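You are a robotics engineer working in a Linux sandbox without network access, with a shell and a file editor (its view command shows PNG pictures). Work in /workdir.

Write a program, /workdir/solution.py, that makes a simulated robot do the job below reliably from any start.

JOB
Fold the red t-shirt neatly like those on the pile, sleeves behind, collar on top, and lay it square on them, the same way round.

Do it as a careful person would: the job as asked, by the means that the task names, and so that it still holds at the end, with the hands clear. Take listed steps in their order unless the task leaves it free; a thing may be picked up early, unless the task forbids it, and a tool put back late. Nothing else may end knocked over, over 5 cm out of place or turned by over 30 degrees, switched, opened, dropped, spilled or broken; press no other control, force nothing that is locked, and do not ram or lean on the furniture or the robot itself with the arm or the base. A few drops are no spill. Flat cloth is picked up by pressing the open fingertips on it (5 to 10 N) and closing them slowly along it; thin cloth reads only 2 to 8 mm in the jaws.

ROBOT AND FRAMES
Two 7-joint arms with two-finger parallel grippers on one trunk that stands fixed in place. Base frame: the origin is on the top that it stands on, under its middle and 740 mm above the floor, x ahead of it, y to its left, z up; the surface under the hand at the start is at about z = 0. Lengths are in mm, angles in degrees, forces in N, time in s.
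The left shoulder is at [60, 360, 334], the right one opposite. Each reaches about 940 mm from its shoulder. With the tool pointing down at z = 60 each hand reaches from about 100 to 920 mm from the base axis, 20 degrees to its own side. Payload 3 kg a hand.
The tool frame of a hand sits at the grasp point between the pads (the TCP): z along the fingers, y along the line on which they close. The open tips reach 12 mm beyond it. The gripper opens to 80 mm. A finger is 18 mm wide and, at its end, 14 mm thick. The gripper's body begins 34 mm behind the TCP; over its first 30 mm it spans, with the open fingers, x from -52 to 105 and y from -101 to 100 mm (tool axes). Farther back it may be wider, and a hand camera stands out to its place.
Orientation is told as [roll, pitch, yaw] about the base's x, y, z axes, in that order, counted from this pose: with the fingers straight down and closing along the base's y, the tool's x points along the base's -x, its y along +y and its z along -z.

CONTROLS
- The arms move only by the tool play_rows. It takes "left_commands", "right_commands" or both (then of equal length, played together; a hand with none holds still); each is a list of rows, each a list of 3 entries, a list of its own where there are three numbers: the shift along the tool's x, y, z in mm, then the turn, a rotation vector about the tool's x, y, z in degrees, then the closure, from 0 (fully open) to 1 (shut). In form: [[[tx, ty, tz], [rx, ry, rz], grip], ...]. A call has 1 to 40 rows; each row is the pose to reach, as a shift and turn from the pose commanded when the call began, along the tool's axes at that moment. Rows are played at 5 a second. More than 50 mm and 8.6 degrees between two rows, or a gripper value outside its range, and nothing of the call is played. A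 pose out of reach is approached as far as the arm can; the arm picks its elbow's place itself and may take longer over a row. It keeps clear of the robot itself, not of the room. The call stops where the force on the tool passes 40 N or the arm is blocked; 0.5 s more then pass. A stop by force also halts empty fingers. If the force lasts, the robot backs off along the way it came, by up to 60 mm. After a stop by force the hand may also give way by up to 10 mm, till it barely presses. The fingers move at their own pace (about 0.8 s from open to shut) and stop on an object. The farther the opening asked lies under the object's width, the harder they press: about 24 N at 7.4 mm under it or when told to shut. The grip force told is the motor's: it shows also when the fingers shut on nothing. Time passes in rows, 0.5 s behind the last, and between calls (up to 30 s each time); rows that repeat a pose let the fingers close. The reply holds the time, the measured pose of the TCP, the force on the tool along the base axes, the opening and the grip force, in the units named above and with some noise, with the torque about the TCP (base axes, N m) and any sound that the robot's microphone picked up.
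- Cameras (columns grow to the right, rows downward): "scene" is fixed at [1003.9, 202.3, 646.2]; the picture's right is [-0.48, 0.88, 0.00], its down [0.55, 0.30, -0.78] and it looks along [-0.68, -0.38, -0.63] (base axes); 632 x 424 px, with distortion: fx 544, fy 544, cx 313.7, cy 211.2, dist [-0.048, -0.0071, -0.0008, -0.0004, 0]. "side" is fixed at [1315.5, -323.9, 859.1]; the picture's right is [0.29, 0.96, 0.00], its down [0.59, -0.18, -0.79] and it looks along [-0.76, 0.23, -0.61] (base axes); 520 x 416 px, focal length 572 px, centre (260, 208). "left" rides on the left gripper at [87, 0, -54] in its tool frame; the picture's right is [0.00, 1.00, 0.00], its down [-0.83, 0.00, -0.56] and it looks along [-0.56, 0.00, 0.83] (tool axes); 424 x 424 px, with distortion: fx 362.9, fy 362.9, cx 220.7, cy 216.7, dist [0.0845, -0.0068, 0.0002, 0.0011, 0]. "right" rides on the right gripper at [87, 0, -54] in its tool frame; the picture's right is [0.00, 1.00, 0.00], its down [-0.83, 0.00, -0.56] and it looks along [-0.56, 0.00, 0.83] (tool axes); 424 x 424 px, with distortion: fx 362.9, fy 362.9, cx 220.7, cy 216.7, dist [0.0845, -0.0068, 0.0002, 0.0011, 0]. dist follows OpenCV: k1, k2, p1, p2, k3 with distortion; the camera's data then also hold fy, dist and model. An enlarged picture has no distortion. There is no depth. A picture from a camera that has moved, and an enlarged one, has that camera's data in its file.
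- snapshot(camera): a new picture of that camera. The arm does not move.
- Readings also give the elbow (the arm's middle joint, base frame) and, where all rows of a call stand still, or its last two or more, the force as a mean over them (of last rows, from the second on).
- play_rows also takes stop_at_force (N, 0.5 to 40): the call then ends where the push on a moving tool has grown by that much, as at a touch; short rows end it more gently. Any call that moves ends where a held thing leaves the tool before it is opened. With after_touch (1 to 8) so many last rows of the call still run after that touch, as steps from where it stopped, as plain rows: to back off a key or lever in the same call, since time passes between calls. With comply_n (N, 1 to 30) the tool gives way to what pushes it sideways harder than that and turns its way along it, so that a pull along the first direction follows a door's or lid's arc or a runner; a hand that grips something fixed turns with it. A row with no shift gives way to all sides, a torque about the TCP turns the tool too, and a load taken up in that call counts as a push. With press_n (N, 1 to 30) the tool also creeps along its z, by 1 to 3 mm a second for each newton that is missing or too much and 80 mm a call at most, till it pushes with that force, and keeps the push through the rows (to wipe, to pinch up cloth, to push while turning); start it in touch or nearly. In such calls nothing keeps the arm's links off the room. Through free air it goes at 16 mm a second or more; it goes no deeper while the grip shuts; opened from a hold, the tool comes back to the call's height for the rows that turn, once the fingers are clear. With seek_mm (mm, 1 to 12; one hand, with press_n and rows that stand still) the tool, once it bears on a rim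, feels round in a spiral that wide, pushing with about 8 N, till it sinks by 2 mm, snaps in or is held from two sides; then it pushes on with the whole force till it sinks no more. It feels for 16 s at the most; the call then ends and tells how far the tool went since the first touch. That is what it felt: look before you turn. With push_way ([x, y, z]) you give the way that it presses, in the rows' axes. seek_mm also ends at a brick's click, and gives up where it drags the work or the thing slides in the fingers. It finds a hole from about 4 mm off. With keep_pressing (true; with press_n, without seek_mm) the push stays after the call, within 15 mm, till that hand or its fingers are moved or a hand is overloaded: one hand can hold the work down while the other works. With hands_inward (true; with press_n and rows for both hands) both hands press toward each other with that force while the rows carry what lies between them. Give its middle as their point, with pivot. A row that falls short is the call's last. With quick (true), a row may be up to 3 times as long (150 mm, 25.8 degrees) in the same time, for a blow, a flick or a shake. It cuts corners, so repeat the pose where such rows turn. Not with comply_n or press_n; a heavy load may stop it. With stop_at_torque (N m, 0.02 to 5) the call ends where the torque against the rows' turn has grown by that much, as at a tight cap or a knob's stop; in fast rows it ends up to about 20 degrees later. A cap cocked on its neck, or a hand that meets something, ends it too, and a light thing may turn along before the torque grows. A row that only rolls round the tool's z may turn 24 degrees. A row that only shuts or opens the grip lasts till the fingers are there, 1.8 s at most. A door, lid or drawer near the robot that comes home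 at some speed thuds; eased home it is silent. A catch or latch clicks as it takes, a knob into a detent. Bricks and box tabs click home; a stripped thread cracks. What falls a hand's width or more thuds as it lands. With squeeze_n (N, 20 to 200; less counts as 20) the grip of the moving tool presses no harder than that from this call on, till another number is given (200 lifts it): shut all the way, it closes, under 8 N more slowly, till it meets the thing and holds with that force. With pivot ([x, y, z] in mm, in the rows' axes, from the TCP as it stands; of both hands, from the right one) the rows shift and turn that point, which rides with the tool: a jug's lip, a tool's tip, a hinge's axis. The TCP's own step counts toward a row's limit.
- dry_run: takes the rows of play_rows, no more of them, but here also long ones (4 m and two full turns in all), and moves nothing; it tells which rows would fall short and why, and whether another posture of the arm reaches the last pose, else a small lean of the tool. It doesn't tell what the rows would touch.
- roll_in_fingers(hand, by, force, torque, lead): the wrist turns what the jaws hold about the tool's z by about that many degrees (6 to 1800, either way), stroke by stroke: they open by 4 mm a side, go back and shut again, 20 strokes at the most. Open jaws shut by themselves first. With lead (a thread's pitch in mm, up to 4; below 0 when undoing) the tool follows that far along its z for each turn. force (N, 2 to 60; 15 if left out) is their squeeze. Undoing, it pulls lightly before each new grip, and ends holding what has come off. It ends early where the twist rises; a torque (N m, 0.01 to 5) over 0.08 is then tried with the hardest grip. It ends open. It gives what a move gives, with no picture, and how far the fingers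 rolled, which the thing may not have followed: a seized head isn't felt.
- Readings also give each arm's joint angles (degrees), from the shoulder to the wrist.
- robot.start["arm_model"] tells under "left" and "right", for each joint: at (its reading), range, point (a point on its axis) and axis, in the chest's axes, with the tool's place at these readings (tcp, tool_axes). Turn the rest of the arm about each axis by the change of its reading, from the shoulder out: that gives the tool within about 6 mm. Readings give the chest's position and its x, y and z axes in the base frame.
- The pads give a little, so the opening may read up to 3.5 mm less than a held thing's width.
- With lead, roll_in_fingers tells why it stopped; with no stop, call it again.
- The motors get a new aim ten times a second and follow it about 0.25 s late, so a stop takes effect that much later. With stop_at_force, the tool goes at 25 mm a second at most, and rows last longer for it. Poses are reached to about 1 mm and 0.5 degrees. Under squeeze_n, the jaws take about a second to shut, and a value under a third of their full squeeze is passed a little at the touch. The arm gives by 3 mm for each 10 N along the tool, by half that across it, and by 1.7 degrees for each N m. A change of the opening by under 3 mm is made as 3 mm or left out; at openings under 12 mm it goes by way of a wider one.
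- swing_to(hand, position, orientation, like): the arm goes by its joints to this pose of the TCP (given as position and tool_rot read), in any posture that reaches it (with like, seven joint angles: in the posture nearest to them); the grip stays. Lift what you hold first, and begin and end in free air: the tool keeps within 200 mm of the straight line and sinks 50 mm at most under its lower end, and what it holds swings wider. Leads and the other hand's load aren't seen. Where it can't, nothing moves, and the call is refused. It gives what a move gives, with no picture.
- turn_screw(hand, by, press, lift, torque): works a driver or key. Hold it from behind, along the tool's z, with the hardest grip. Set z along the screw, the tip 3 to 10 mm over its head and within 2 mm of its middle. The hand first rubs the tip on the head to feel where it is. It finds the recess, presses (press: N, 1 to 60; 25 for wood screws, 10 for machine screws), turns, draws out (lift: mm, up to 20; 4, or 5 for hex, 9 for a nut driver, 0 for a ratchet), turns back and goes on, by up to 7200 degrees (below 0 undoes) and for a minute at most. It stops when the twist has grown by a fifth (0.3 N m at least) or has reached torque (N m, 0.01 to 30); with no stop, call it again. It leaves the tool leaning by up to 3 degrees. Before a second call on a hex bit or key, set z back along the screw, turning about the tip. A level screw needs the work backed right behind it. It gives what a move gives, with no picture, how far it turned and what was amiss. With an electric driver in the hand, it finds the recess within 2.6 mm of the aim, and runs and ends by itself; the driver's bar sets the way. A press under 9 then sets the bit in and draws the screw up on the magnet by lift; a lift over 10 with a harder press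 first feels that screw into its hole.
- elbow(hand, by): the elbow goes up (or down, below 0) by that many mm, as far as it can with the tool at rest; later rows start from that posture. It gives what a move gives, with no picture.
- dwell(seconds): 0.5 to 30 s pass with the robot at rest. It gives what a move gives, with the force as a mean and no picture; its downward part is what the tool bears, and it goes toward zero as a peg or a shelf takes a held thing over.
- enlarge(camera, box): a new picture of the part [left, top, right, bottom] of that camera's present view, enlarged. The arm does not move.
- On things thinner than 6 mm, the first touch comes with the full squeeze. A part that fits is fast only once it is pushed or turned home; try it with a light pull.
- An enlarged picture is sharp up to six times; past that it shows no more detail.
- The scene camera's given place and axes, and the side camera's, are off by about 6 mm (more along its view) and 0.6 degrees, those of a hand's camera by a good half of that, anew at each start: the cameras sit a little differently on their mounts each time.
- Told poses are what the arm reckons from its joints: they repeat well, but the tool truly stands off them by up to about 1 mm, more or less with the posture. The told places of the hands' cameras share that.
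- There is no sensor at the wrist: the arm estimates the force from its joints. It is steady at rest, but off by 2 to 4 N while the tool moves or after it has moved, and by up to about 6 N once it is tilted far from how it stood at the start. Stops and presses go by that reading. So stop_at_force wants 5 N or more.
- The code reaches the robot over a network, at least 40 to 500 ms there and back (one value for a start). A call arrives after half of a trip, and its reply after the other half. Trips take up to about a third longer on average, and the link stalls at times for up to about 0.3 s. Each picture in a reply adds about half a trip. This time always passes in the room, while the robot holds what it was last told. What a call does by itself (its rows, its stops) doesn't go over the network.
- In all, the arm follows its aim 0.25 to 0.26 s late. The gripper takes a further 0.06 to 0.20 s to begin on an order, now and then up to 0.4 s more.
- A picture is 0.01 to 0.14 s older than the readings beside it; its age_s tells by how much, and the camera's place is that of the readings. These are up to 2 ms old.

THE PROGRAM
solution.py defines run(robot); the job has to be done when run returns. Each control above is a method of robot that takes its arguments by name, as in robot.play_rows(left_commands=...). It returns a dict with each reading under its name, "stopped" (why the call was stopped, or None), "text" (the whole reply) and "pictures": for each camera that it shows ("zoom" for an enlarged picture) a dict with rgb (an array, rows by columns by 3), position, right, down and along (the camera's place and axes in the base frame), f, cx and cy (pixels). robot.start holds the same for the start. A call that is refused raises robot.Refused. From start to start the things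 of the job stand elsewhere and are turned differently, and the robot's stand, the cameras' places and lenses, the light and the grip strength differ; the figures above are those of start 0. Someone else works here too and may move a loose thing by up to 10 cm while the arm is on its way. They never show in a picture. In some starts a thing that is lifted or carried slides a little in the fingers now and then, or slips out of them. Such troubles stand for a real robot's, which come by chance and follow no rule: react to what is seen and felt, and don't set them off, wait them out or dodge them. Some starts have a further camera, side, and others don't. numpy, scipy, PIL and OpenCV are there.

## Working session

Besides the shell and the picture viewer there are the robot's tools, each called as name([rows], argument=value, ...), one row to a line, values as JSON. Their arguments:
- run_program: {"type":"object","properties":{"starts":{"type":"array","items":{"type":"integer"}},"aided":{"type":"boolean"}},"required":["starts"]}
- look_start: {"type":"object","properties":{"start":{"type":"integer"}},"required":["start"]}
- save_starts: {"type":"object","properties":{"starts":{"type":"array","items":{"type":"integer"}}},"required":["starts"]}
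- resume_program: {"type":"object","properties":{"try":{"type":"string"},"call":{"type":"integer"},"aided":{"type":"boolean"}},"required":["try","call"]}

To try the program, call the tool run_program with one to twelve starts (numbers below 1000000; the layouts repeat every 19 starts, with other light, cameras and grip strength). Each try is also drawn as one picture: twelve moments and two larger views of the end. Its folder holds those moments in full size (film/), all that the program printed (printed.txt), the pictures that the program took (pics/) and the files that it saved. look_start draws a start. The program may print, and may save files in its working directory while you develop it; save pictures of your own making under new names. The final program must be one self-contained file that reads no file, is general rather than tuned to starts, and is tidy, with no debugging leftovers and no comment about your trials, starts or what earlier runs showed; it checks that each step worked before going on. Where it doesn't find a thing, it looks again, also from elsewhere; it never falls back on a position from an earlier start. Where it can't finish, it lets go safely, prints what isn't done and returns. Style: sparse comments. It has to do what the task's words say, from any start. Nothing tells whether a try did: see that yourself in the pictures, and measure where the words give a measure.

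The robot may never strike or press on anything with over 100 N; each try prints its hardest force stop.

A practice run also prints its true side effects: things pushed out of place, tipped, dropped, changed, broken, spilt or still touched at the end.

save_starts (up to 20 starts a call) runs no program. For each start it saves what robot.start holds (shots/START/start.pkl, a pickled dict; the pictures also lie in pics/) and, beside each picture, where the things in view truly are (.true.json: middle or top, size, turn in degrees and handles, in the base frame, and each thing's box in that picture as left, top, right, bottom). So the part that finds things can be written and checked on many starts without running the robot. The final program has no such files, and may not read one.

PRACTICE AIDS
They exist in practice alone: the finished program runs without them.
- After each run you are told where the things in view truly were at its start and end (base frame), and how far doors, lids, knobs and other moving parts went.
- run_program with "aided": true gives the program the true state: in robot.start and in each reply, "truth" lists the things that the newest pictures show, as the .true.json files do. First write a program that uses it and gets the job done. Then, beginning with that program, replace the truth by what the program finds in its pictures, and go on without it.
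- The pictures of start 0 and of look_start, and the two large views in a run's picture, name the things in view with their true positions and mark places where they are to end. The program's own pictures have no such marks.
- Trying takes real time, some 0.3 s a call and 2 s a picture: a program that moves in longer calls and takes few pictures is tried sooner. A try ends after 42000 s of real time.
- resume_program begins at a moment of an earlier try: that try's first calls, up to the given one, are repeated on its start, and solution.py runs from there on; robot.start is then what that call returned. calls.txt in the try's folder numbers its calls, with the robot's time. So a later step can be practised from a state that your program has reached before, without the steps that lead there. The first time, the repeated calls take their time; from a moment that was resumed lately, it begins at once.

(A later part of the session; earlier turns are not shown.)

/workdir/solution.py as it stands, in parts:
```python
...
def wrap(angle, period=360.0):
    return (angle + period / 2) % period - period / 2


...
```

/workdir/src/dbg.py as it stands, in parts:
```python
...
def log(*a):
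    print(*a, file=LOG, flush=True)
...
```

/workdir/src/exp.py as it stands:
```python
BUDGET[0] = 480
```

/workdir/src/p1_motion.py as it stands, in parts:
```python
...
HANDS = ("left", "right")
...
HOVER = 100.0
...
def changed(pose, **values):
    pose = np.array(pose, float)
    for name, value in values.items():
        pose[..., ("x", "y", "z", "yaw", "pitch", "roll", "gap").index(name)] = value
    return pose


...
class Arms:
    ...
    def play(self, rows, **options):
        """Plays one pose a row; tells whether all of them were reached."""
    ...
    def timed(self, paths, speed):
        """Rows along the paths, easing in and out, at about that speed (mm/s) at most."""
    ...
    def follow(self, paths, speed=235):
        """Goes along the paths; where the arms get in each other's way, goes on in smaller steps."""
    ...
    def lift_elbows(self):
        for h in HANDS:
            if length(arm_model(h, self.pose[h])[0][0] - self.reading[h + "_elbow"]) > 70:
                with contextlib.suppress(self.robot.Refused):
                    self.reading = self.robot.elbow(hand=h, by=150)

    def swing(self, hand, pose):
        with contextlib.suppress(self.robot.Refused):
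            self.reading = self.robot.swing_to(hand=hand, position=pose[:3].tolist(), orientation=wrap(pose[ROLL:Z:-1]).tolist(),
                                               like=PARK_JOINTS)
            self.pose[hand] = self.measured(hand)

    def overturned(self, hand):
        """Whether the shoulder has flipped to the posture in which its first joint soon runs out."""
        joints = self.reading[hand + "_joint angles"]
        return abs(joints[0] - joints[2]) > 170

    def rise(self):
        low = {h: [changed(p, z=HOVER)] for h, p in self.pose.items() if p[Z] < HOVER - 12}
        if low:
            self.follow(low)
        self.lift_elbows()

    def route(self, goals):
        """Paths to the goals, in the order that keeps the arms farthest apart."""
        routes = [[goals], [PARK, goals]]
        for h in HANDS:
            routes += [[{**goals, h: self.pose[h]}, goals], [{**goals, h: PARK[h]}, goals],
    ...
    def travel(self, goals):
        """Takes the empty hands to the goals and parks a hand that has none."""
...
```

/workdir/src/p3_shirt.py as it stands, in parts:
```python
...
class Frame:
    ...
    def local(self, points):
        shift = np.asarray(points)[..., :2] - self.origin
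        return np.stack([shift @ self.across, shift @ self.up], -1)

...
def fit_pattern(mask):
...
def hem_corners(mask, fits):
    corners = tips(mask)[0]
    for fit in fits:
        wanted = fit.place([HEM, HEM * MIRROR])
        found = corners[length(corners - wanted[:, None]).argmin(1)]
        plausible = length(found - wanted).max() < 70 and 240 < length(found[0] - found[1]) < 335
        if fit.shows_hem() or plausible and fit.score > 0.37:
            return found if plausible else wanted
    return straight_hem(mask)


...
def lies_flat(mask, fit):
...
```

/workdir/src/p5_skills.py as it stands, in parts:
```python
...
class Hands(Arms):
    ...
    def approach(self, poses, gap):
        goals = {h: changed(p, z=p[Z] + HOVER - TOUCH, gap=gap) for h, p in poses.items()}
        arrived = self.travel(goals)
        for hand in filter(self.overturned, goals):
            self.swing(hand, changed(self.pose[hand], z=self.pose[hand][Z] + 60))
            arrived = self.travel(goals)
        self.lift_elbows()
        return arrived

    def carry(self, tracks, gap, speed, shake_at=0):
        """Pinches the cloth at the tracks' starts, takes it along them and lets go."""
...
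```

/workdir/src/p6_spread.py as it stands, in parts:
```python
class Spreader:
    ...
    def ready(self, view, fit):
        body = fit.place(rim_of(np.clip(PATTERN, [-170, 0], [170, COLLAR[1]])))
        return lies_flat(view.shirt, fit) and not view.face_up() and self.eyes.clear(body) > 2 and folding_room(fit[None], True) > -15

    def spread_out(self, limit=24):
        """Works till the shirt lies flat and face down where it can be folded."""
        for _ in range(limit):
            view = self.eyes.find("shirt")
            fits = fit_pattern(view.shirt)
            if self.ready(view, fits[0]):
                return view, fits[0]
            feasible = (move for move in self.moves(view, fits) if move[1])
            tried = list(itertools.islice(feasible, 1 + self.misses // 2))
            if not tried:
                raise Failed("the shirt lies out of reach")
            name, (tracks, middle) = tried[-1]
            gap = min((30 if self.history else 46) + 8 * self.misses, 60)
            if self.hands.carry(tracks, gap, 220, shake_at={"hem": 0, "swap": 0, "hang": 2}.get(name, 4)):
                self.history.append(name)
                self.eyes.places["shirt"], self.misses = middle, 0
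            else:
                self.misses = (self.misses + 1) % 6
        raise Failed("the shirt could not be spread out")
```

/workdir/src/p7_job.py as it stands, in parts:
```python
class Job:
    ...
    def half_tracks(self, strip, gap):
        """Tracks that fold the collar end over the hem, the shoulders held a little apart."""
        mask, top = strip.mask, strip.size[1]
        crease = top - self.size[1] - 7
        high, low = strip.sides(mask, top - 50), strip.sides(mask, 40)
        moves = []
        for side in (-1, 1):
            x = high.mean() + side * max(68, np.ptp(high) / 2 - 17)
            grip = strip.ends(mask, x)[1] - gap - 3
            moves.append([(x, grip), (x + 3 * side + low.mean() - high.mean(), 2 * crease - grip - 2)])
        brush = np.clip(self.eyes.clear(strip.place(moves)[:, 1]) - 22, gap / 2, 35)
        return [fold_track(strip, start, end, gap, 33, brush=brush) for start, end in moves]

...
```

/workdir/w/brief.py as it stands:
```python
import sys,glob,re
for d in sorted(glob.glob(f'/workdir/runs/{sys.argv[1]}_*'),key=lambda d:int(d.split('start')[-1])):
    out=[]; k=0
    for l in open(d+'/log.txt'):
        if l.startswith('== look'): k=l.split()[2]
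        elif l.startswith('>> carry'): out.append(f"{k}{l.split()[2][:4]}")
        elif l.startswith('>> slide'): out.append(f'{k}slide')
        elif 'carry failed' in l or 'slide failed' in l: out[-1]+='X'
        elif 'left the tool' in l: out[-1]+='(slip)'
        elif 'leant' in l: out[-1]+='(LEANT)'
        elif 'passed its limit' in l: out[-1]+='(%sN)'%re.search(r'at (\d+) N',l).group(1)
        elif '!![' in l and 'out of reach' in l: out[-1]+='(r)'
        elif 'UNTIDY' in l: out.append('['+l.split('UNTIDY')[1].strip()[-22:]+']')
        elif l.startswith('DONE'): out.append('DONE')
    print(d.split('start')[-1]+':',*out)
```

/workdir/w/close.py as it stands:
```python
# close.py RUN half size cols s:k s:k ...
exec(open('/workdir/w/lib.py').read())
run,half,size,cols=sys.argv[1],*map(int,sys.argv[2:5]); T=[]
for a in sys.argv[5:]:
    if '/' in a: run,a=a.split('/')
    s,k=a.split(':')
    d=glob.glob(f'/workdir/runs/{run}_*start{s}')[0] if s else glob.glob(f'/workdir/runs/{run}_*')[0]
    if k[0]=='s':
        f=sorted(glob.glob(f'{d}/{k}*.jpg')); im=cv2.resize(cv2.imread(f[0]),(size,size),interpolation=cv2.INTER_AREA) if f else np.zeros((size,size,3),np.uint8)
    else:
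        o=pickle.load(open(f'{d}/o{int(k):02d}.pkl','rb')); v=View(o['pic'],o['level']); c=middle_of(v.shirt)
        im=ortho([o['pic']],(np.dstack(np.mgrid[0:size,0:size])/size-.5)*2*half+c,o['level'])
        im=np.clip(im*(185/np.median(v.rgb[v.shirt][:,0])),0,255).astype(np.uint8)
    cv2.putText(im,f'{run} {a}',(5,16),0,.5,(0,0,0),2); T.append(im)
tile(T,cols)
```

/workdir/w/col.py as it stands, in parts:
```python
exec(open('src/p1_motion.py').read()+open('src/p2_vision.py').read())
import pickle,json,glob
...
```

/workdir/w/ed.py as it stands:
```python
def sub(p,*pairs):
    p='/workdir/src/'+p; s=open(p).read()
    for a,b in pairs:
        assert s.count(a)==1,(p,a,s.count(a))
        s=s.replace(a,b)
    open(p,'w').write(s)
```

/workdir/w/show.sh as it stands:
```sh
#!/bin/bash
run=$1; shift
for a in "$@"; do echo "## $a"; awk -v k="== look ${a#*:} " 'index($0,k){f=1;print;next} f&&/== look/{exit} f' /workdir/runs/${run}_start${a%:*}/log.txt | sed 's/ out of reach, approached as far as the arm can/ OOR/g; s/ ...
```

```bash
cd /workdir; bash w/show.sh 026 94:10 94:11 106:8 106:10 2>&1 | grep -a "carry\|!!" | cut -c1-330 | head -50
```

```text
>> carry shoulders 1 {'r': [[306, 120, 14, -31, -9], [94, 78, 21, 17, 22]], 'l': [[506, -68, 14, -211, -12], [347, 183, 21, -158, -10]]}
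 #83 carry n17 R2611 t241.6 l[518, -97] z279.3 w2.9 F-2 r[294, 69] z263.2 w3.4 F0 !!["right hand OOR: row 7 (row 7: the arm would meet the robot's body; short by 24.0 mm and 3.0 degrees)"]
 #84 carry elbow[-164, -209, 518] R2629 t242.7 r[294, 69] z263.0 w3.4 F0 ['right hand OOR: row 1']
 #85 carry n16 R2648 t243.7 l[518, -97] z279.1 w2.9 F-2 r[293, 66] z265.1 w3.4 F-0 !!["right hand OOR: row 1 (row 1: the arm would meet the robot's body; short by 9.0 mm and 1.0 degrees)"]
 #86 carry elbow[-164, -211, 518] R2662 t244.8 r[293, 66] z265.0 w3.4 F0 ['right hand OOR: row 1']
 #87 carry n30 R2677 t245.7 l[518, -97] z279.0 w2.9 F-2 r[293, 66] z265.0 w3.4 F0 !!["right hand OOR: row 1 (row 1: the arm would meet the robot's body; short by 6.0 mm and 1.0 degrees)"]
 #88 carry elbow[-164, -211, 518] R2690 t246.8 r[293, 66] z265.0 w3.4 F0 ['right hand OOR: row 1']
 #89 carry n30 R2737 t249.5 l[519, -104] z285.8 w2.9 F-2 r[293, 66] z265.0 w3.4 F0 !!["right hand OOR: row 1 (row 1: the arm would meet the robot's body; short by 19.0 mm and 3.0 degrees)"]
 #90 carry elbow[232, 269, 596] R2774 t251.7 l[519, -104] z285.7 w2.9 F-2 ['left hand OOR: row 1']
 #91 carry elbow[-165, -211, 518] R2787 t252.8 r[293, 66] z265.0 w3.4 F1 ['right hand OOR: row 1']
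 #92 carry n25 R2801 t253.7 l[518, -103] z285.5 w2.9 F-2 r[293, 66] z265.0 w3.4 F1 !!["right hand OOR: row 1 (row 1: the arm would meet the robot's body; short by 11.0 mm and 2.0 degrees)"]
 #93 carry elbow[-164, -211, 518] R2815 t254.8 r[293, 66] z265.0 w3.4 F1 ['right hand OOR: row 1']
 #94 carry n32 R2831 t255.7 l[518, -103] z285.6 w2.9 F-2 r[294, 66] z265.8 w3.4 F0 !!["right hand OOR: row 1 (row 1: the arm would meet the robot's body; short by 5.0 mm and 1.0 degrees)"]
 #95 carry elbow[-166, -209, 515] R2845 t256.8 r[294, 66] z265.7 w3.4 F0 ['right hand OOR: row 1']
 #96 carry n16 R2905 t259.9 l[513, -93] z277.0 w2.9 F-1 r[294, 66] z265.6 w3.4 F0 !!["right hand OOR: row 1 (row 1: the arm would meet the robot's body; short by 11.0 mm and 2.0 degrees)"]
 #97 carry elbow[323, 354, 528] R2947 t261.7 l[512, -94] z277.0 w2.9 F-1 
 #98 carry elbow[-166, -210, 516] R2973 t262.8 r[294, 66] z265.7 w3.4 F0 ['right hand OOR: row 1']
 #99 carry n30 R3011 t264.4 l[512, -94] z276.8 w2.9 F-1 r[294, 66] z265.6 w3.4 F-0 !!["right hand OOR: row 1 (row 1: the arm would meet the robot's body; short by 7.0 mm and 1.0 degrees)"]
 #100 carry elbow[260, 304, 586] R3062 t266.4 l[512, -94] z276.9 w2.9 F-2 
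 #101 carry elbow[-166, -210, 516] R3080 t267.5 r[294, 66] z265.7 w3.4 F-1 ['right hand OOR: row 1']
 #102 carry n29 R3109 t268.9 l[512, -93] z276.8 w2.9 F-1 r[294, 66] z265.6 w3.4 F-1 !!["right hand OOR: row 1 (row 1: the arm would meet the robot's body; short by 4.0 mm and 1.0 degrees)"]
 #103 carry elbow[218, 265, 603] R3151 t270.7 l[512, -93] z277.2 w2.9 F-2 ['left hand OOR: row 1']
 #104 carry elbow[-166, -210, 516] R3175 t271.8 r[294, 66] z265.7 w3.4 F-0 ['right hand OOR: row 1']
 #105 let_go n10 R3203 t273.2 l[510, -88] z276.7 w11.8 F-2 r[294, 66] z265.6 w12.4 F0 !!["right hand OOR: row 1 (row 1: the arm would meet the robot's body; short by 6.0 mm and 0.0 degrees)"]
 !! carry failed
>> carry corners 4 {'l': [[404, -206, 14, -37, 22], [321, 198, 21, 15, 18]], 'r': [[236, -14, 14, -43, 3], [86, 100, 21, 28, 22]]}
 #115 carry n19 R3456 t305.9 l[407, -201] z173.3 w2.9 F-2 r[244, -7] z131.2 w3.1 F0 !!['right hand OOR: row 4 (row 4: joint 1 at its end; short by 42.0 mm and 4.0 degrees)']
 #116 carry elbow[-26, -249, 629] R3476 t306.9 r[244, -7] z131.3 w3.1 F0 ['right hand OOR: row 1']
 #117 carry n21 R3495 t307.9 l[408, -201] z173.0 w2.9 F-2 r[244, -7] z132.2 w3.1 F0 !!['right hand OOR: row 1 (row 1: joint 1 at its end; short by 10.0 mm and 1.0 degrees)']
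 #118 carry elbow[-58, -239, 614] R3517 t308.9 r[244, -7] z132.1 w3.1 F1 ['right hand OOR: row 1']
 #119 carry n36 R3538 t309.9 l[408, -201] z172.9 w2.9 F-2 r[244, -6] z133.3 w3.1 F0 !!['right hand OOR: row 1 (row 1: joint 1 at its end; short by 6.0 mm and 1.0 degrees)']
 #120 carry elbow[-47, -243, 620] R3560 t311.0 r[244, -6] z133.1 w3.1 F-0 ['right hand OOR: row 1']
 #121 carry n28 R3597 t312.7 l[411, -203] z184.2 w2.9 F-1 r[245, -7] z132.6 w3.1 F0 !!['right hand OOR: row 1 (row 1: joint 1 at its end; short by 19.0 mm and 3.0 degrees)']
 #122 carry elbow[218, 174, 551] R3643 t314.6 l[411, -203] z184.3 w2.9 F-2 ['left hand OOR: row 1']
 #123 carry elbow[-58, -239, 614] R3667 t315.7 r[245, -7] z132.5 w3.1 F1 ['right hand OOR: row 1']
 #124 carry n25 R3694 t316.7 l[411, -202] z184.0 w2.9 F-2 r[245, -7] z132.6 w3.1 F-0 !!['right hand OOR: row 1 (row 1: joint 1 at its end; short by 10.0 mm and 1.0 degrees)']
 #125 carry elbow[-61, -238, 612] R3721 t317.8 r[245, -7] z132.7 w3.1 F-0 ['right hand OOR: row 1']
 #126 carry n33 R3747 t318.7 l[411, -202] z184.3 w2.9 F-2 r[246, -8] z133.2 w3.1 F0 !!['right hand OOR: row 1 (row 1: joint 1 at its end; short by 5.0 mm and 1.0 degrees)']
 #127 carry elbow[-61, -239, 612] R3778 t319.8 r[246, -8] z133.3 w3.1 F-0 ['right hand OOR: row 1']
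 #128 carry n17 R3895 t324.2 l[321, 197] z35.7 w2.9 F-0 r[86, 100] z36.8 w3.1 F-2 
 !! carry failed
 #131 travel n15 R3956 t330.4 l[354, 250] z139.6 w45.6 F-2 r[123, 110] z163.9 w46.0 F-1 !!['right hand OOR: row 3 (row 3: the arm would meet the other arm; short by 43.0 mm and 0.0 degrees)']
>> carry shoulders 19 {'r': [[434, -96, 14, 185, -14], [341, -205, 21, 150, -12]], 'l': [[250, -112, 14, 5, -7], [181, -113, 21, -30, -4]]}
 #56 carry n14 R1877 t165.4 l[367, 188] z401.9 w2.4 F1 r[540, 121] z401.6 w2.4 F1 
 #57 carry n4 R1919 t167.9 l[367, 187] z401.5 w2.4 F-0 r[541, 121] z400.0 w2.4 F1 
 #58 carry n19 R2027 t173.0 l[232, -26] z76.3 w2.4 F1 r[378, -141] z55.4 w2.4 F1 !!['left hand OOR: row 16 (row 16: the arm would meet the other arm; short by 36.0 mm and 0.0 degrees)']
 #59 carry n7 R2054 t174.3 l[228, -32] z69.3 w2.4 F0 r[378, -140] z53.2 w2.4 F1 !!['left hand OOR: row 2 (row 2: the arm would meet the other arm; short by 21.0 mm and 0.0 degrees)']
 #60 carry n12 R2079 t175.6 l[227, -34] z68.4 w2.4 F1 r[378, -141] z52.9 w2.4 F0 !!['left hand OOR: row 2 (row 2: the arm would meet the other arm; short by 13.0 mm and 0.0 degrees)']
 !! carry failed
>> carry hem 21 {'r': [[272, 170, 14, 5, 0], [172, 72, 21, 38, 0]], 'l': [[528, 192, 14, -175, 0], [389, 242, 21, -142, -5]]}
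```

```bash
cd /workdir; grep -a ">> carry hang.*\[\[[0-9]*, -[0-9]*, 66" runs/*/log.txt | cut -c1-200; grep -a -c UNTIDY runs/02[3-6]*/log.txt | grep -v ":0"; python w/brief.py 025 | cut -c1-330
```

```text
runs/016_start26/log.txt:>> carry hang 37 {'r': [[618, -512, 66, 3, 0], [408, -310, 21, 0, 0]]}
runs/017_start42/log.txt:>> carry hang 27 {'r': [[616, -358, 66, 182, 0], [472, -230, 21, 180, 0]]}
runs/025_start58/log.txt:2
runs/025_start64/log.txt:1
runs/025_start66/log.txt:1
runs/025_start67/log.txt:1
runs/025_start78/log.txt:1
runs/025_start89/log.txt:1
runs/026_start106/log.txt:1
runs/026_start113/log.txt:1
runs/026_start96/log.txt:1
runs/026_start97/log.txt:1
57: 5hang 6hang 7shou 8shou 10shou 12corn(52N) 13shou 15shou 17hem 19fold 21fold 23halv 25slide 27stac DONE
58: 5hang 6hang 7ends 8corn(51N) 9corn 10hem(71N) 12fold 13fold 14halv(r)(r)(r) [lded shirt is not neat] 16hang 17shou 18corn 19shou(53N) 20hem 21fold 22fold(50N)(51N) 23halv(r)X 24halv(r)X 25halv [lded shirt is not neat]
62: 5hang 6hang 7ends 9hem 11fold 12fold 13halv 15slide 17stac DONE
64: 5hang 6hang 7shou(49N) 9hem 11shou 13hem(48N) 15fold 16fold 17halv [lded shirt is not neat] 19hang 20hang 21shou 23corn 24shou 26fold 27fold 28halv(r) 30slide 32stac DONE
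65: 5hang 6hang 7ends(56N) 9shou 11shou 13hem(48N) 15fold 16fold 17halv 19slide 21stac DONE
66: 5hang 6hang 7ends(48N) 8shou(56N) 9shou 10shou 11corn 12hem(r)(r)(r) 14fold 15fold 16halv [lded shirt is not neat] 18hang 19hang 20ends(55N)
67: 5hang 6hang 7ends 8shou 10hem(54N) 12fold(56N) 13fold(49N) 14halv [lded shirt is not neat] 16hang 17hang 18ends(r) 19corn(r)(r) 20shou 22shou
74: 5hang 6hang 7shou 9corn 10shou 12hem 14fold 15fold 16halv 18slide 20stac DONE
75: 5hang 6hang 7hang 8ends(52N) 10corn 11corn(r)(r)(r) 12shou(r) 13corn(r)(r)(r)(r)(r)(r)X 14corn(r)(r) 15shou 17shou 19corn 20hem(47N)
78: 5hang 6hang 7hang(r)(r)(r)(r)(r)(r)X 8hang 9ends 10corn(r) 11hem 13fold(52N) 14fold(56N) 15halv [lded shirt is not neat] 17hang 18hang 19hang 20ends(50N) 21shou
86: 5hang 6hang 7shou(r)(r)(r)(r)X 8corn 9shou(55N)(r)(r)(r)(r)(r)X 11shou(61N) 13left(54N) 15shou 16corn 17shou 18left(r)X
89: 5hang 6hang 7ends 9corn 10shou 11hem 12fold 13fold 15slide 16halv 18slide [lded shirt is not neat] 20hang 21hang 22ends 23shou 25fold 27fold 28halv 30slide 32stac DONE
```

```bash
cd /workdir
grep -a "!!" runs/026_start105/log.txt | head -8 | cut -c1-260; python - <<'E'
import glob,re,collections,numpy as np
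R=[];N=0
for f in sorted(glob.glob('/workdir/runs/0*/log.txt')):
    if int(f.split('/')[3][:3])<14: continue
    L=open(f).read().split('\n')
    for i,l in enumerate(L):
        if re.match(r' #\d+ pinch',l): N+=.5
        m=re.search(r'(\d+) N',l)
        if '!!' in l and m and l.startswith(' #'): R.append((int(m[1]),l.split()[1],f.split('/')[3],l[:130]))
print(N,len(R),collections.Counter(r[1] for r in R)); print(np.percentile([r[0] for r in R],[10,25,50,75,90,95,100]))
for r in sorted(R)[-12:]: print(*r)
E
```

```text
 #69 pinch n6 R2032 t196.3 l[551, -106] z14.8 w19.6 F2 r[299, -216] z17.2 w19.6 F1 !!['stopped in row 1 (right hand): the force on the tool passed its limit at 59 N (the readings are from after the stop); the commanded pose is now the measured one']
 #78 press n5 R2390 t233.4 l[416, -93] z16.6 w30.1 F4 r[159, -1] z15.3 w29.4 F5 !!['stopped in row 5 (right hand): the force on the tool passed its limit at 49 N (the readings are from after the stop); the commanded pose is now the measured one']
 #88 travel n4 R2695 t257.2 l[430, 500] z260.7 w79.4 F1 r[407, -40] z554.6 w79.8 F-1 !!['right hand out of reach, approached as far as the arm can: row 2 (row 2: joint 1 at its end (1 is at the shoulder); short by 47.0 mm and 0.0 degrees)']
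 #91 travel n6 R2703 t260.3 l[430, 500] z260.8 w79.4 F1 r[404, -38] z555.5 w79.8 F-2 !!['right hand out of reach, approached as far as the arm can: row 1 (row 1: joint 1 at its end (1 is at the shoulder); short by 7.0 mm and 0.0 degrees)']
 #93 travel n9 R2708 t262.2 l[430, 500] z260.8 w79.4 F1 r[401, -35] z555.7 w79.8 F-1 !!['right hand out of reach, approached as far as the arm can: row 2 (row 2: joint 1 at its end (1 is at the shoulder); short by 13.0 mm and 0.0 degrees)']
 #103 press n5 R2830 t285.7 l[114, -81] z16.8 w27.6 F3 r[314, -305] z16.7 w28.0 F7 !!['stopped in row 5 (right hand): the force on the tool passed its limit at 68 N (the readings are from after the stop); the commanded pose is now the measured one']
 #104 press n3 R2846 t286.4 l[114, -81] z17.0 w27.6 F2 !!['stopped in row 1 (right hand): the force on the tool passed its limit at 46 N (the readings are from after the stop); the commanded pose is now the measured one']
654.5 81 Counter({'press': 50, 'pinch': 22, 'go': 9})
[40. 48. 51. 56. 64. 67. 71.]
60 press 026_start95  #75 press n3 R1791 t182.7 l[422, 5] z15.7 w37.1 F5 r[360, -228] z16.3 w37.6 F3 !!['stopped in row 3 (right hand): the force on th
61 pinch 025_start86  #105 pinch n6 R3064 t278.9 l[560, -94] z14.9 w8.6 F1 r[361, -284] z16.8 w7.6 F3 !!['stopped in row 3 (right hand): the force on t
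64 press 016_start36  #63 press n5 R2528 t178.7 l[332, 92] z15.6 w30.0 F0 r[234, -144] z16.2 w30.0 F10 !!['stopped in row 5 (left hand): the force on t
64 press 017_start41  #128 press n5 R5533 t364.7 l[243, 30] z14.9 w30.2 F2 r[260, -191] z17.5 w29.1 F2 !!['stopped in row 5 (left hand): the force on t
64 press 026_start97  #122 press n5 R3307 t321.8 l[162, -32] z15.7 w27.0 F2 !!['stopped in row 2 (left hand): the force on the tool passed its limit at
66 pinch 016_start22  #177 pinch n6 R5873 t502.5 l[206, 132] z16.5 w2.7 F15 r[264, -135] z15.7 w6.1 F14 !!['stopped in row 3 (right hand): the force on
67 go 014_start0  #91 go n6 R196 t135.7 r[210, -16] z12.4 w0.0 F-1 !!['stopped in row 5 (right hand): the force on the tool passed its limit at 67 
67 press 016_start37  #57 press n5 R2405 t159.7 l[267, 109] z15.5 w29.6 F0 r[274, -164] z16.6 w30.4 F0 !!['stopped in row 5 (right hand): the force on 
68 press 026_start105  #103 press n5 R2830 t285.7 l[114, -81] z16.8 w27.6 F3 r[314, -305] z16.7 w28.0 F7 !!['stopped in row 5 (right hand): the force on
69 go 014_start0  #115 go n3 R253 t173.0 r[250, -171] z15.0 w31.8 F-1 !!['stopped in row 3 (right hand): the force on the tool passed its limit at 
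70 go 014_start7  #96 go n6 R234 t156.9 r[210, -15] z11.8 w0.0 F0 !!['stopped in row 5 (right hand): the force on the tool passed its limit at 70 N
71 press 025_start58  #71 press n5 R2226 t185.8 l[191, 98] z15.6 w30.0 F10 r[295, -163] z16.4 w29.9 F4 !!['stopped in row 5 (left hand): the force on t
```

```bash
cd /workdir; cat > /tmp/e.py <<'E'
exec(open('/workdir/w/ed.py').read())
sub('p1_motion.py',
('''    def overturned(self, hand):
        """Whether the shoulder has flipped to the posture in which its first joint soon runs out."""
        joints = self.reading[hand + "_joint angles"]
        return abs(joints[0] - joints[2]) > 170
''','''    def flipped(self):
        """The hands whose shoulder has turned over to the posture in which its first joint soon runs out."""
        return [h for h in HANDS if abs(np.dot(self.reading[h + "_joint angles"][:3], [1, 0, -1])) > 170]
'''),
('''            self.follow(low)
        self.lift_elbows()
''','''            self.follow(low)
        for h in self.flipped():
            above = changed(self.pose[h], z=max(self.pose[h][Z], 2 * HOVER))
            self.play(self.timed({h: [above]}, 200))
            self.swing(h, above)
        self.lift_elbows()
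'''))
sub('p5_skills.py',
('''        arrived = self.travel(goals)
        for hand in filter(self.overturned, goals):
            self.swing(hand, changed(self.pose[hand], z=self.pose[hand][Z] + 60))
            arrived = self.travel(goals)
''','''        arrived = self.travel(goals)
        if self.flipped():
            arrived = self.travel(goals)
'''))
sub('p6_spread.py',
('''            if self.ready(view, fits[0]):
                return view, fits[0]
''','''            for fit in fits:
                if fit.score > 0.8 * fits[0].score and self.ready(view, fit):
                    return view, fit
'''),
('''            if self.hands.carry(tracks, gap, 220, shake_at={"hem": 0, "swap": 0, "hang": 2}.get(name, 4)):
''','''            shake_at = {"hang": 2, "swap": 0, "hem": 4 * (self.history[-1:] == ["hem"])}.get(name, 4)
            if self.hands.carry(tracks, gap, 220, shake_at):
'''))
sub('p7_job.py',('crease = top - self.size[1] - 7','crease = top - self.size[1] - 8'))
E
python /tmp/e.py; cat > w/t52.py <<'E'
exec(open('/workdir/w/lib.py').read())
S=pickle.load(open('/workdir/w/hemset.pkl','rb')); out=[]
for k,d in S.items():
    if d['score']<0.33 or int(k[:3])<16: continue
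    m=np.unpackbits(d['mask'])[:540000].reshape(600,900)>0
    fits=fit_pattern(m)
    ok=[f for f in fits if f.score>0.8*fits[0].score and lies_flat(m,f)]
    if ok and ok[0] is not fits[0]: out.append(k); print(k,round(fits[0].score,2),round(ok[0].score,2),fits[0].local(ok[0].origin).round(),round(ok[0].angle-fits[0].angle))
print(*out)
E
time python w/t52.py
```

```text
016/22:10 0.46 0.44 [ 8. -1.] 3
016/24:10 0.4 0.34 [  7. -19.] 2
016/36:13 0.44 0.43 [  3. -16.] 2
016/36:15 0.46 0.44 [ -4. -17.] -2
017/42:11 0.49 0.44 [-5. -8.] -3
017/59:12 0.54 0.44 [  4. -12.] 2
025/64:9 0.4 0.37 [ 4. -0.] 3
025/64:11 0.5 0.45 [ -5. -10.] -2
025/64:13 0.59 0.55 [-4. -3.] -2
025/86:13 0.48 0.41 [ -9. -19.] -4
026/113:19 0.57 0.56 [ 0. -0.] 1
026/95:17 0.42 0.4 [  0. -30.] 0
026/95:19 0.5 0.5 [ 2. -1.] -359
016/22:10 016/24:10 016/36:13 016/36:15 017/42:11 017/59:12 025/64:9 025/64:11 025/64:13 025/86:13 026/113:19 026/95:17 026/95:19
real	0m23.050s
user	0m23.016s
sys	0m0.395s
```

```bash
cd /workdir; python w/close.py 026 300 380 5 016/22:10 016/24:10 016/36:13 016/36:15 017/42:11 017/59:12 025/64:9 025/64:11 025/64:13 025/86:13 026/113:19 026/95:17 026/95:19
```

```text
(no output)
```

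View /workdir/w/a.jpg

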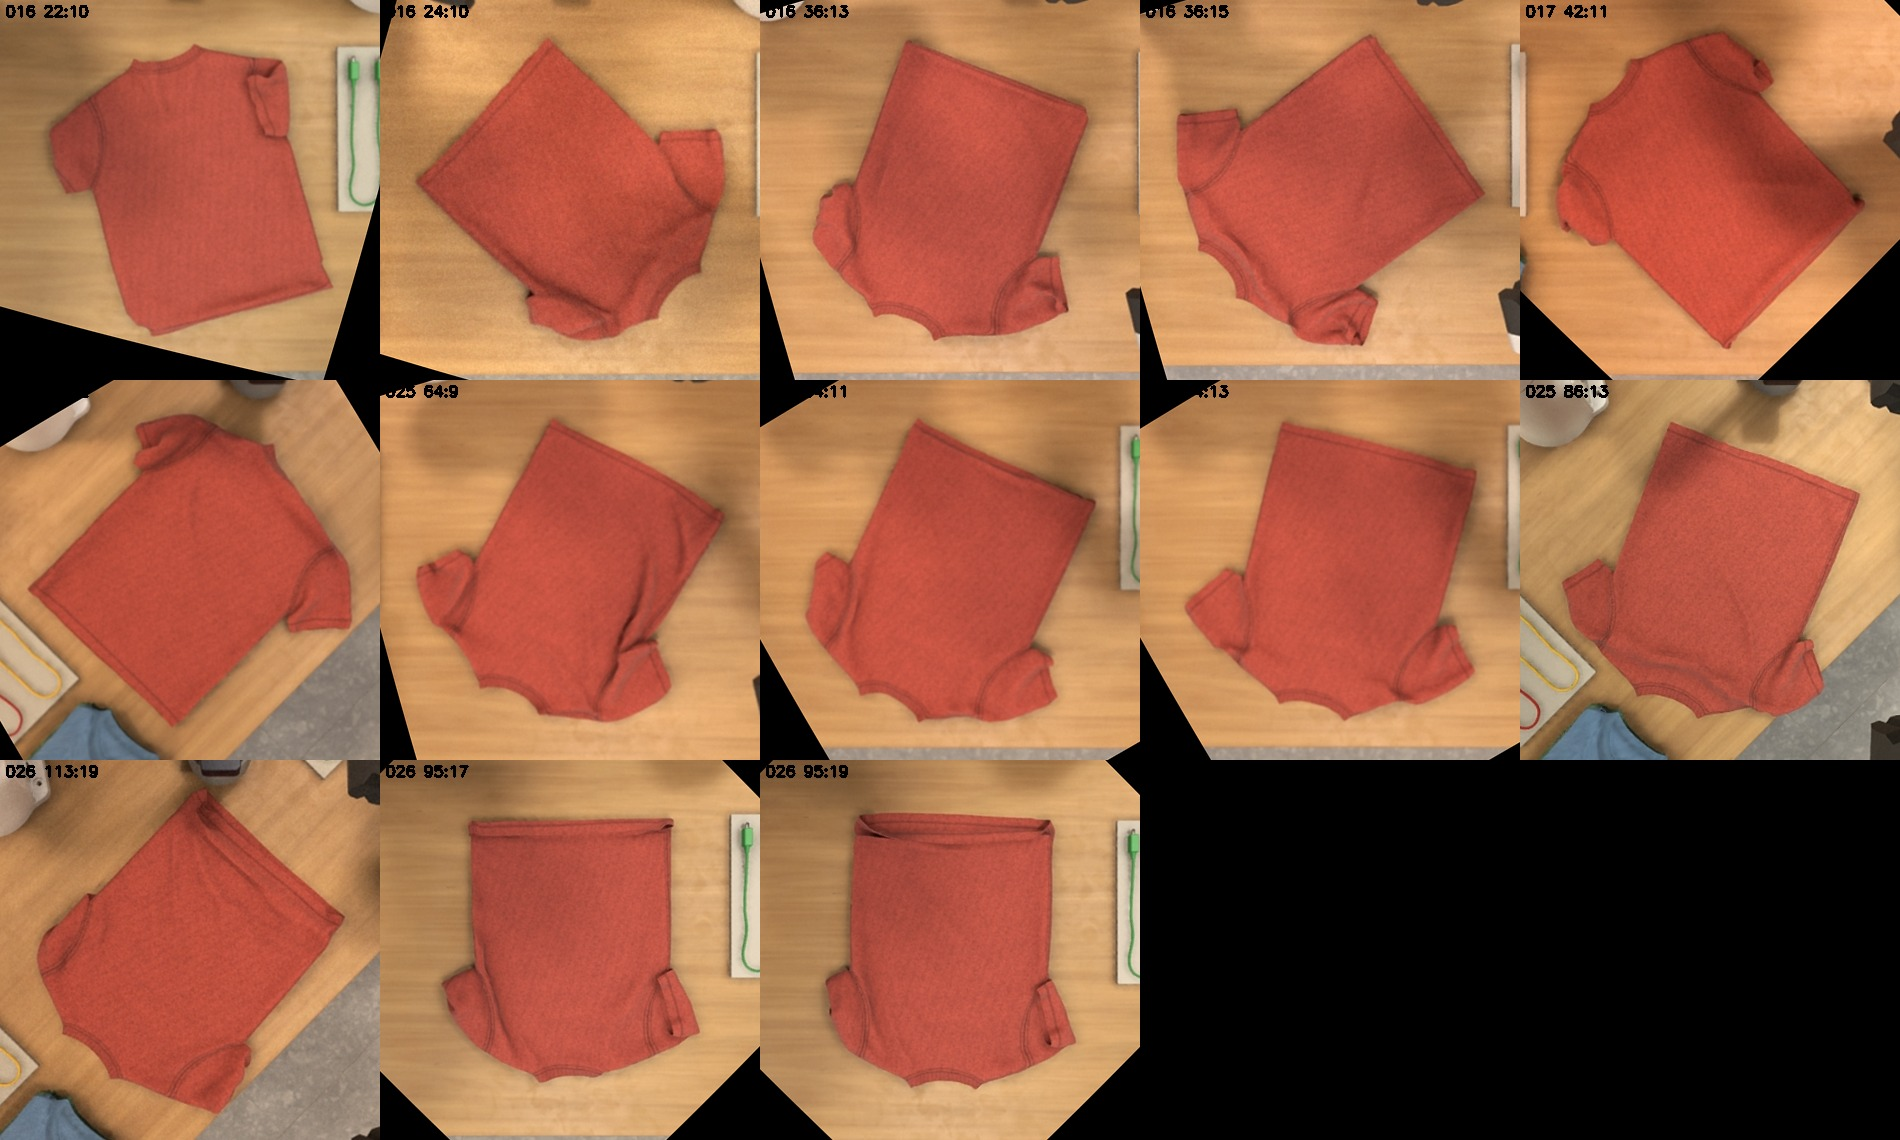

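```bash
cd /workdir; cat > /tmp/e.py <<'E'
exec(open('/workdir/w/ed.py').read())
sub('p6_spread.py',('if fit.score > 0.8 * fits[0].score and self.ready','if fit.score > 0.8 * fits[0].score and abs(wrap(fit.angle - fits[0].angle)) < 1.3 and self.ready'))
E
python /tmp/e.py; echo "BUDGET[0] = 720" > src/exp.py; cat src/p*.py src/dbg.py src/exp.py > solution.py; cat w/mock.py | head -60; mkdir -p /tmp/m; cd /tmp/m && timeout 400 python /workdir/w/mock.py 0 2>&1 | tail -5; tail -3 log.txt | cut -c1-200; cd /workdir; python w/t24.py 026 94:8 101:8 113:12 97:14
```

```text
# kinematic stand-in for the robot: catches crashes and refused rows only.  usage: mock.py START [layout]
import os,pickle,json,sys,glob,numpy as np,cv2,shutil
S=int(sys.argv[1]); d=f"/tmp/{os.environ.get('RUN','000')}_start{S}"; shutil.rmtree(d,ignore_errors=True); os.makedirs(d); os.chdir(d)
G={}; exec(compile(open('/workdir/solution.py').read(),'/workdir/solution.py','exec'),G)
from scipy.spatial.transform import Rotation as Ro
H={'__name__':'x'}; exec(open('/workdir/w/tplan.py').read(),H)
free=H['freemap'](np.array([0,0]),0); F=G['Frame']([245,0],0); PT=G['PATTERN']; PL=G['Frame']([618,-560],90)
fold=np.array([[-88,0],[88,0],[88,200],[52,222],[20,208],[-20,208],[-52,222],[-88,200]])
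stages=[(0,4),(0,5),(6,6),(4,8),(0,7),F.place(PT),F.place(np.minimum(PT,[90,999])),F.place(np.clip(PT,[-90,0],[90,999])),F.place(fold)]+[F.place(fold)]*(len(sys.argv)>2)+[PL.place(fold)]
class R:
    Refused=RuntimeError
    def __init__(s):
        s.start=pickle.load(open('/workdir/shots/0/start.pkl','rb')); s.r=dict(s.start); s.k=0; s.r['pictures']={}; s.r['text']='clock'
    def play_rows(s,**kw):
        for h in('left','right'):
            rows=kw.get(h+'_commands')
            if not rows: continue
            json.dumps(kw); assert len(rows)<=40
            P=np.array([[0,0,0]]+[r[0] for r in rows]); Q=Ro.from_rotvec([[0,0,0]]+[r[1] for r in rows],degrees=True)
            k=3 if kw.get('quick') else 1
            assert np.linalg.norm(np.diff(P,axis=0),axis=1).max()<=50*k and np.degrees((Q[:-1].inv()*Q[1:]).magnitude()).max()<=8.6*k
            R0=Ro.from_euler('xyz',s.r[h+'_tool_rot'],degrees=True).as_matrix()*[-1,1,-1]
            s.r[h+'_position']=(s.r[h+'_position']+R0@P[-1]).round(1).tolist()
            if 'press_n' in kw: s.r[h+'_position'][2]-=8
            s.r[h+'_tool_rot']=Ro.from_matrix(R0@Q[-1].as_matrix()*[-1,1,-1]).as_euler('xyz',degrees=True).tolist()
            s.r[h+'_grip_width']=max(3,80*(1-rows[-1][2])); s.r[h+'_ft_force']=[0,0,kw.get('press_n',0)]; n=len(rows)
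            s.r[h+'_elbow']=G['arm_model'](h,np.array([*s.r[h+'_position'],*s.r[h+'_tool_rot'][::-1],0]))[0][0].tolist()
        s.k+=7<=kw.get('press_n',0)<8.5
        if kw.get('press_n')==9 and np.linalg.norm(P[-1])>100: stages[8]=G['Frame'](PL.place([0,272]),90).place(fold)
        s.r['clock']=round(s.r['clock']+0.7+n/5,1); return dict(s.r)
    def snapshot(s,camera):
        h=camera if camera in('left','right') else 'left'; R0=Ro.from_euler('xyz',s.r[h+'_tool_rot'],degrees=True).as_matrix()*[-1,1,-1]
        p=dict(position=s.r[h+'_position']+R0@[87,0,-54],right=R0@[0,1,0],down=R0@[-.828,0,-.561],along=R0@[-.561,0,.828],f=363.,cx=212.,cy=212.)
        im=np.where(free[...,None],[200,150,100],[150,140,130]).astype(np.uint8)
        cv2.fillPoly(im,[H['px'](PL.place(fold))],(100,130,160))
        st=stages[min(s.k,len(stages)-1)]
        if isinstance(st,tuple):
            v=H['View'](H['look']('005',*st)['pic']); im[v.shirt]=v.rgb[v.shirt]
        else: cv2.fillPoly(im,[H['px'](st)],(170,70,60))
        if s.k>=8: cv2.circle(im,tuple(map(int,H['px'](0.6*st[:2].mean(0)+0.4*st.mean(0)))),14,(230,225,215),-1)
        v,u=np.mgrid[0:424,0:424]; d=p['along']+((u-212)/363)[...,None]*p['right']+((v-212)/363)[...,None]*p['down']
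        q=((p['position'][:2]-d[...,:2]*(p['position'][2]-(50 if s.k>=len(stages)-1 else 5))/d[...,2:]-G['ORIGIN'])/2).astype(np.float32)
        p['rgb']=cv2.remap(im,q[...,1],q[...,0],1); return {'pictures':{h:p,'zoom':p}}
    def enlarge(s,camera,box): return s.snapshot(camera)
G['run'](R())
os.system("grep -v '^ #' log.txt; tail -1 log.txt")
   measured [617, -450] 90 [176, 222] 0.96 bulge 0 True 2436.0 [[-87, 87], [-87, 87], [-87, 87], [-87, 87]]
== look 19 shirt call123 t280
   measured [618, -449] 90 [178, 220] 0.958 bulge 0 True 2392.0 [[-88, 88], [-88, 88], [-88, 88], [-88, 88]]
DONE
 #126 travel n14 R26 t283.5 l[430, 500] z260.0 w80.0 F0 r[430, -500] z260.0 w80.0 F0 
94:8 flat False up False -20 0.34  shoulders 11 {'l': [[498, -92, 14, 59], [320, 194, 21, 32]], 'r': [[406, -316, 14, 68], [128, 47, 21, 50]]} 4
101:8 flat False up False 128 0.2  corners 18 {'r': [[300, -98, 14, 62], [154, -120, 21, 67]], 'l': [[430, 148, 14, -118], [260, 137, 21, -113]]} 4
113:12 flat False up False -28 0.4 0- 25- 50- corners 3 {'r': [[300, 100, 14, -26], [89, 102, 21, 19]], 'l': [[522, -8, 14, -206], [318, 196, 21, -168]]} 15
97:14 flat True up False -46 0.45 0+ hem 6 {'r': [[160, -20, 14, 42], [107, -49, 21, 34]], 'l': [[348, 148, 14, -138], [299, 149, 21, -128]]} 3tail: cannot open 'log.txt' for reading: No such file or directory
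```

```bash
cd /workdir; mkdir -p old/027 && cp src/*.py old/027/
```

```text
(no output)
```

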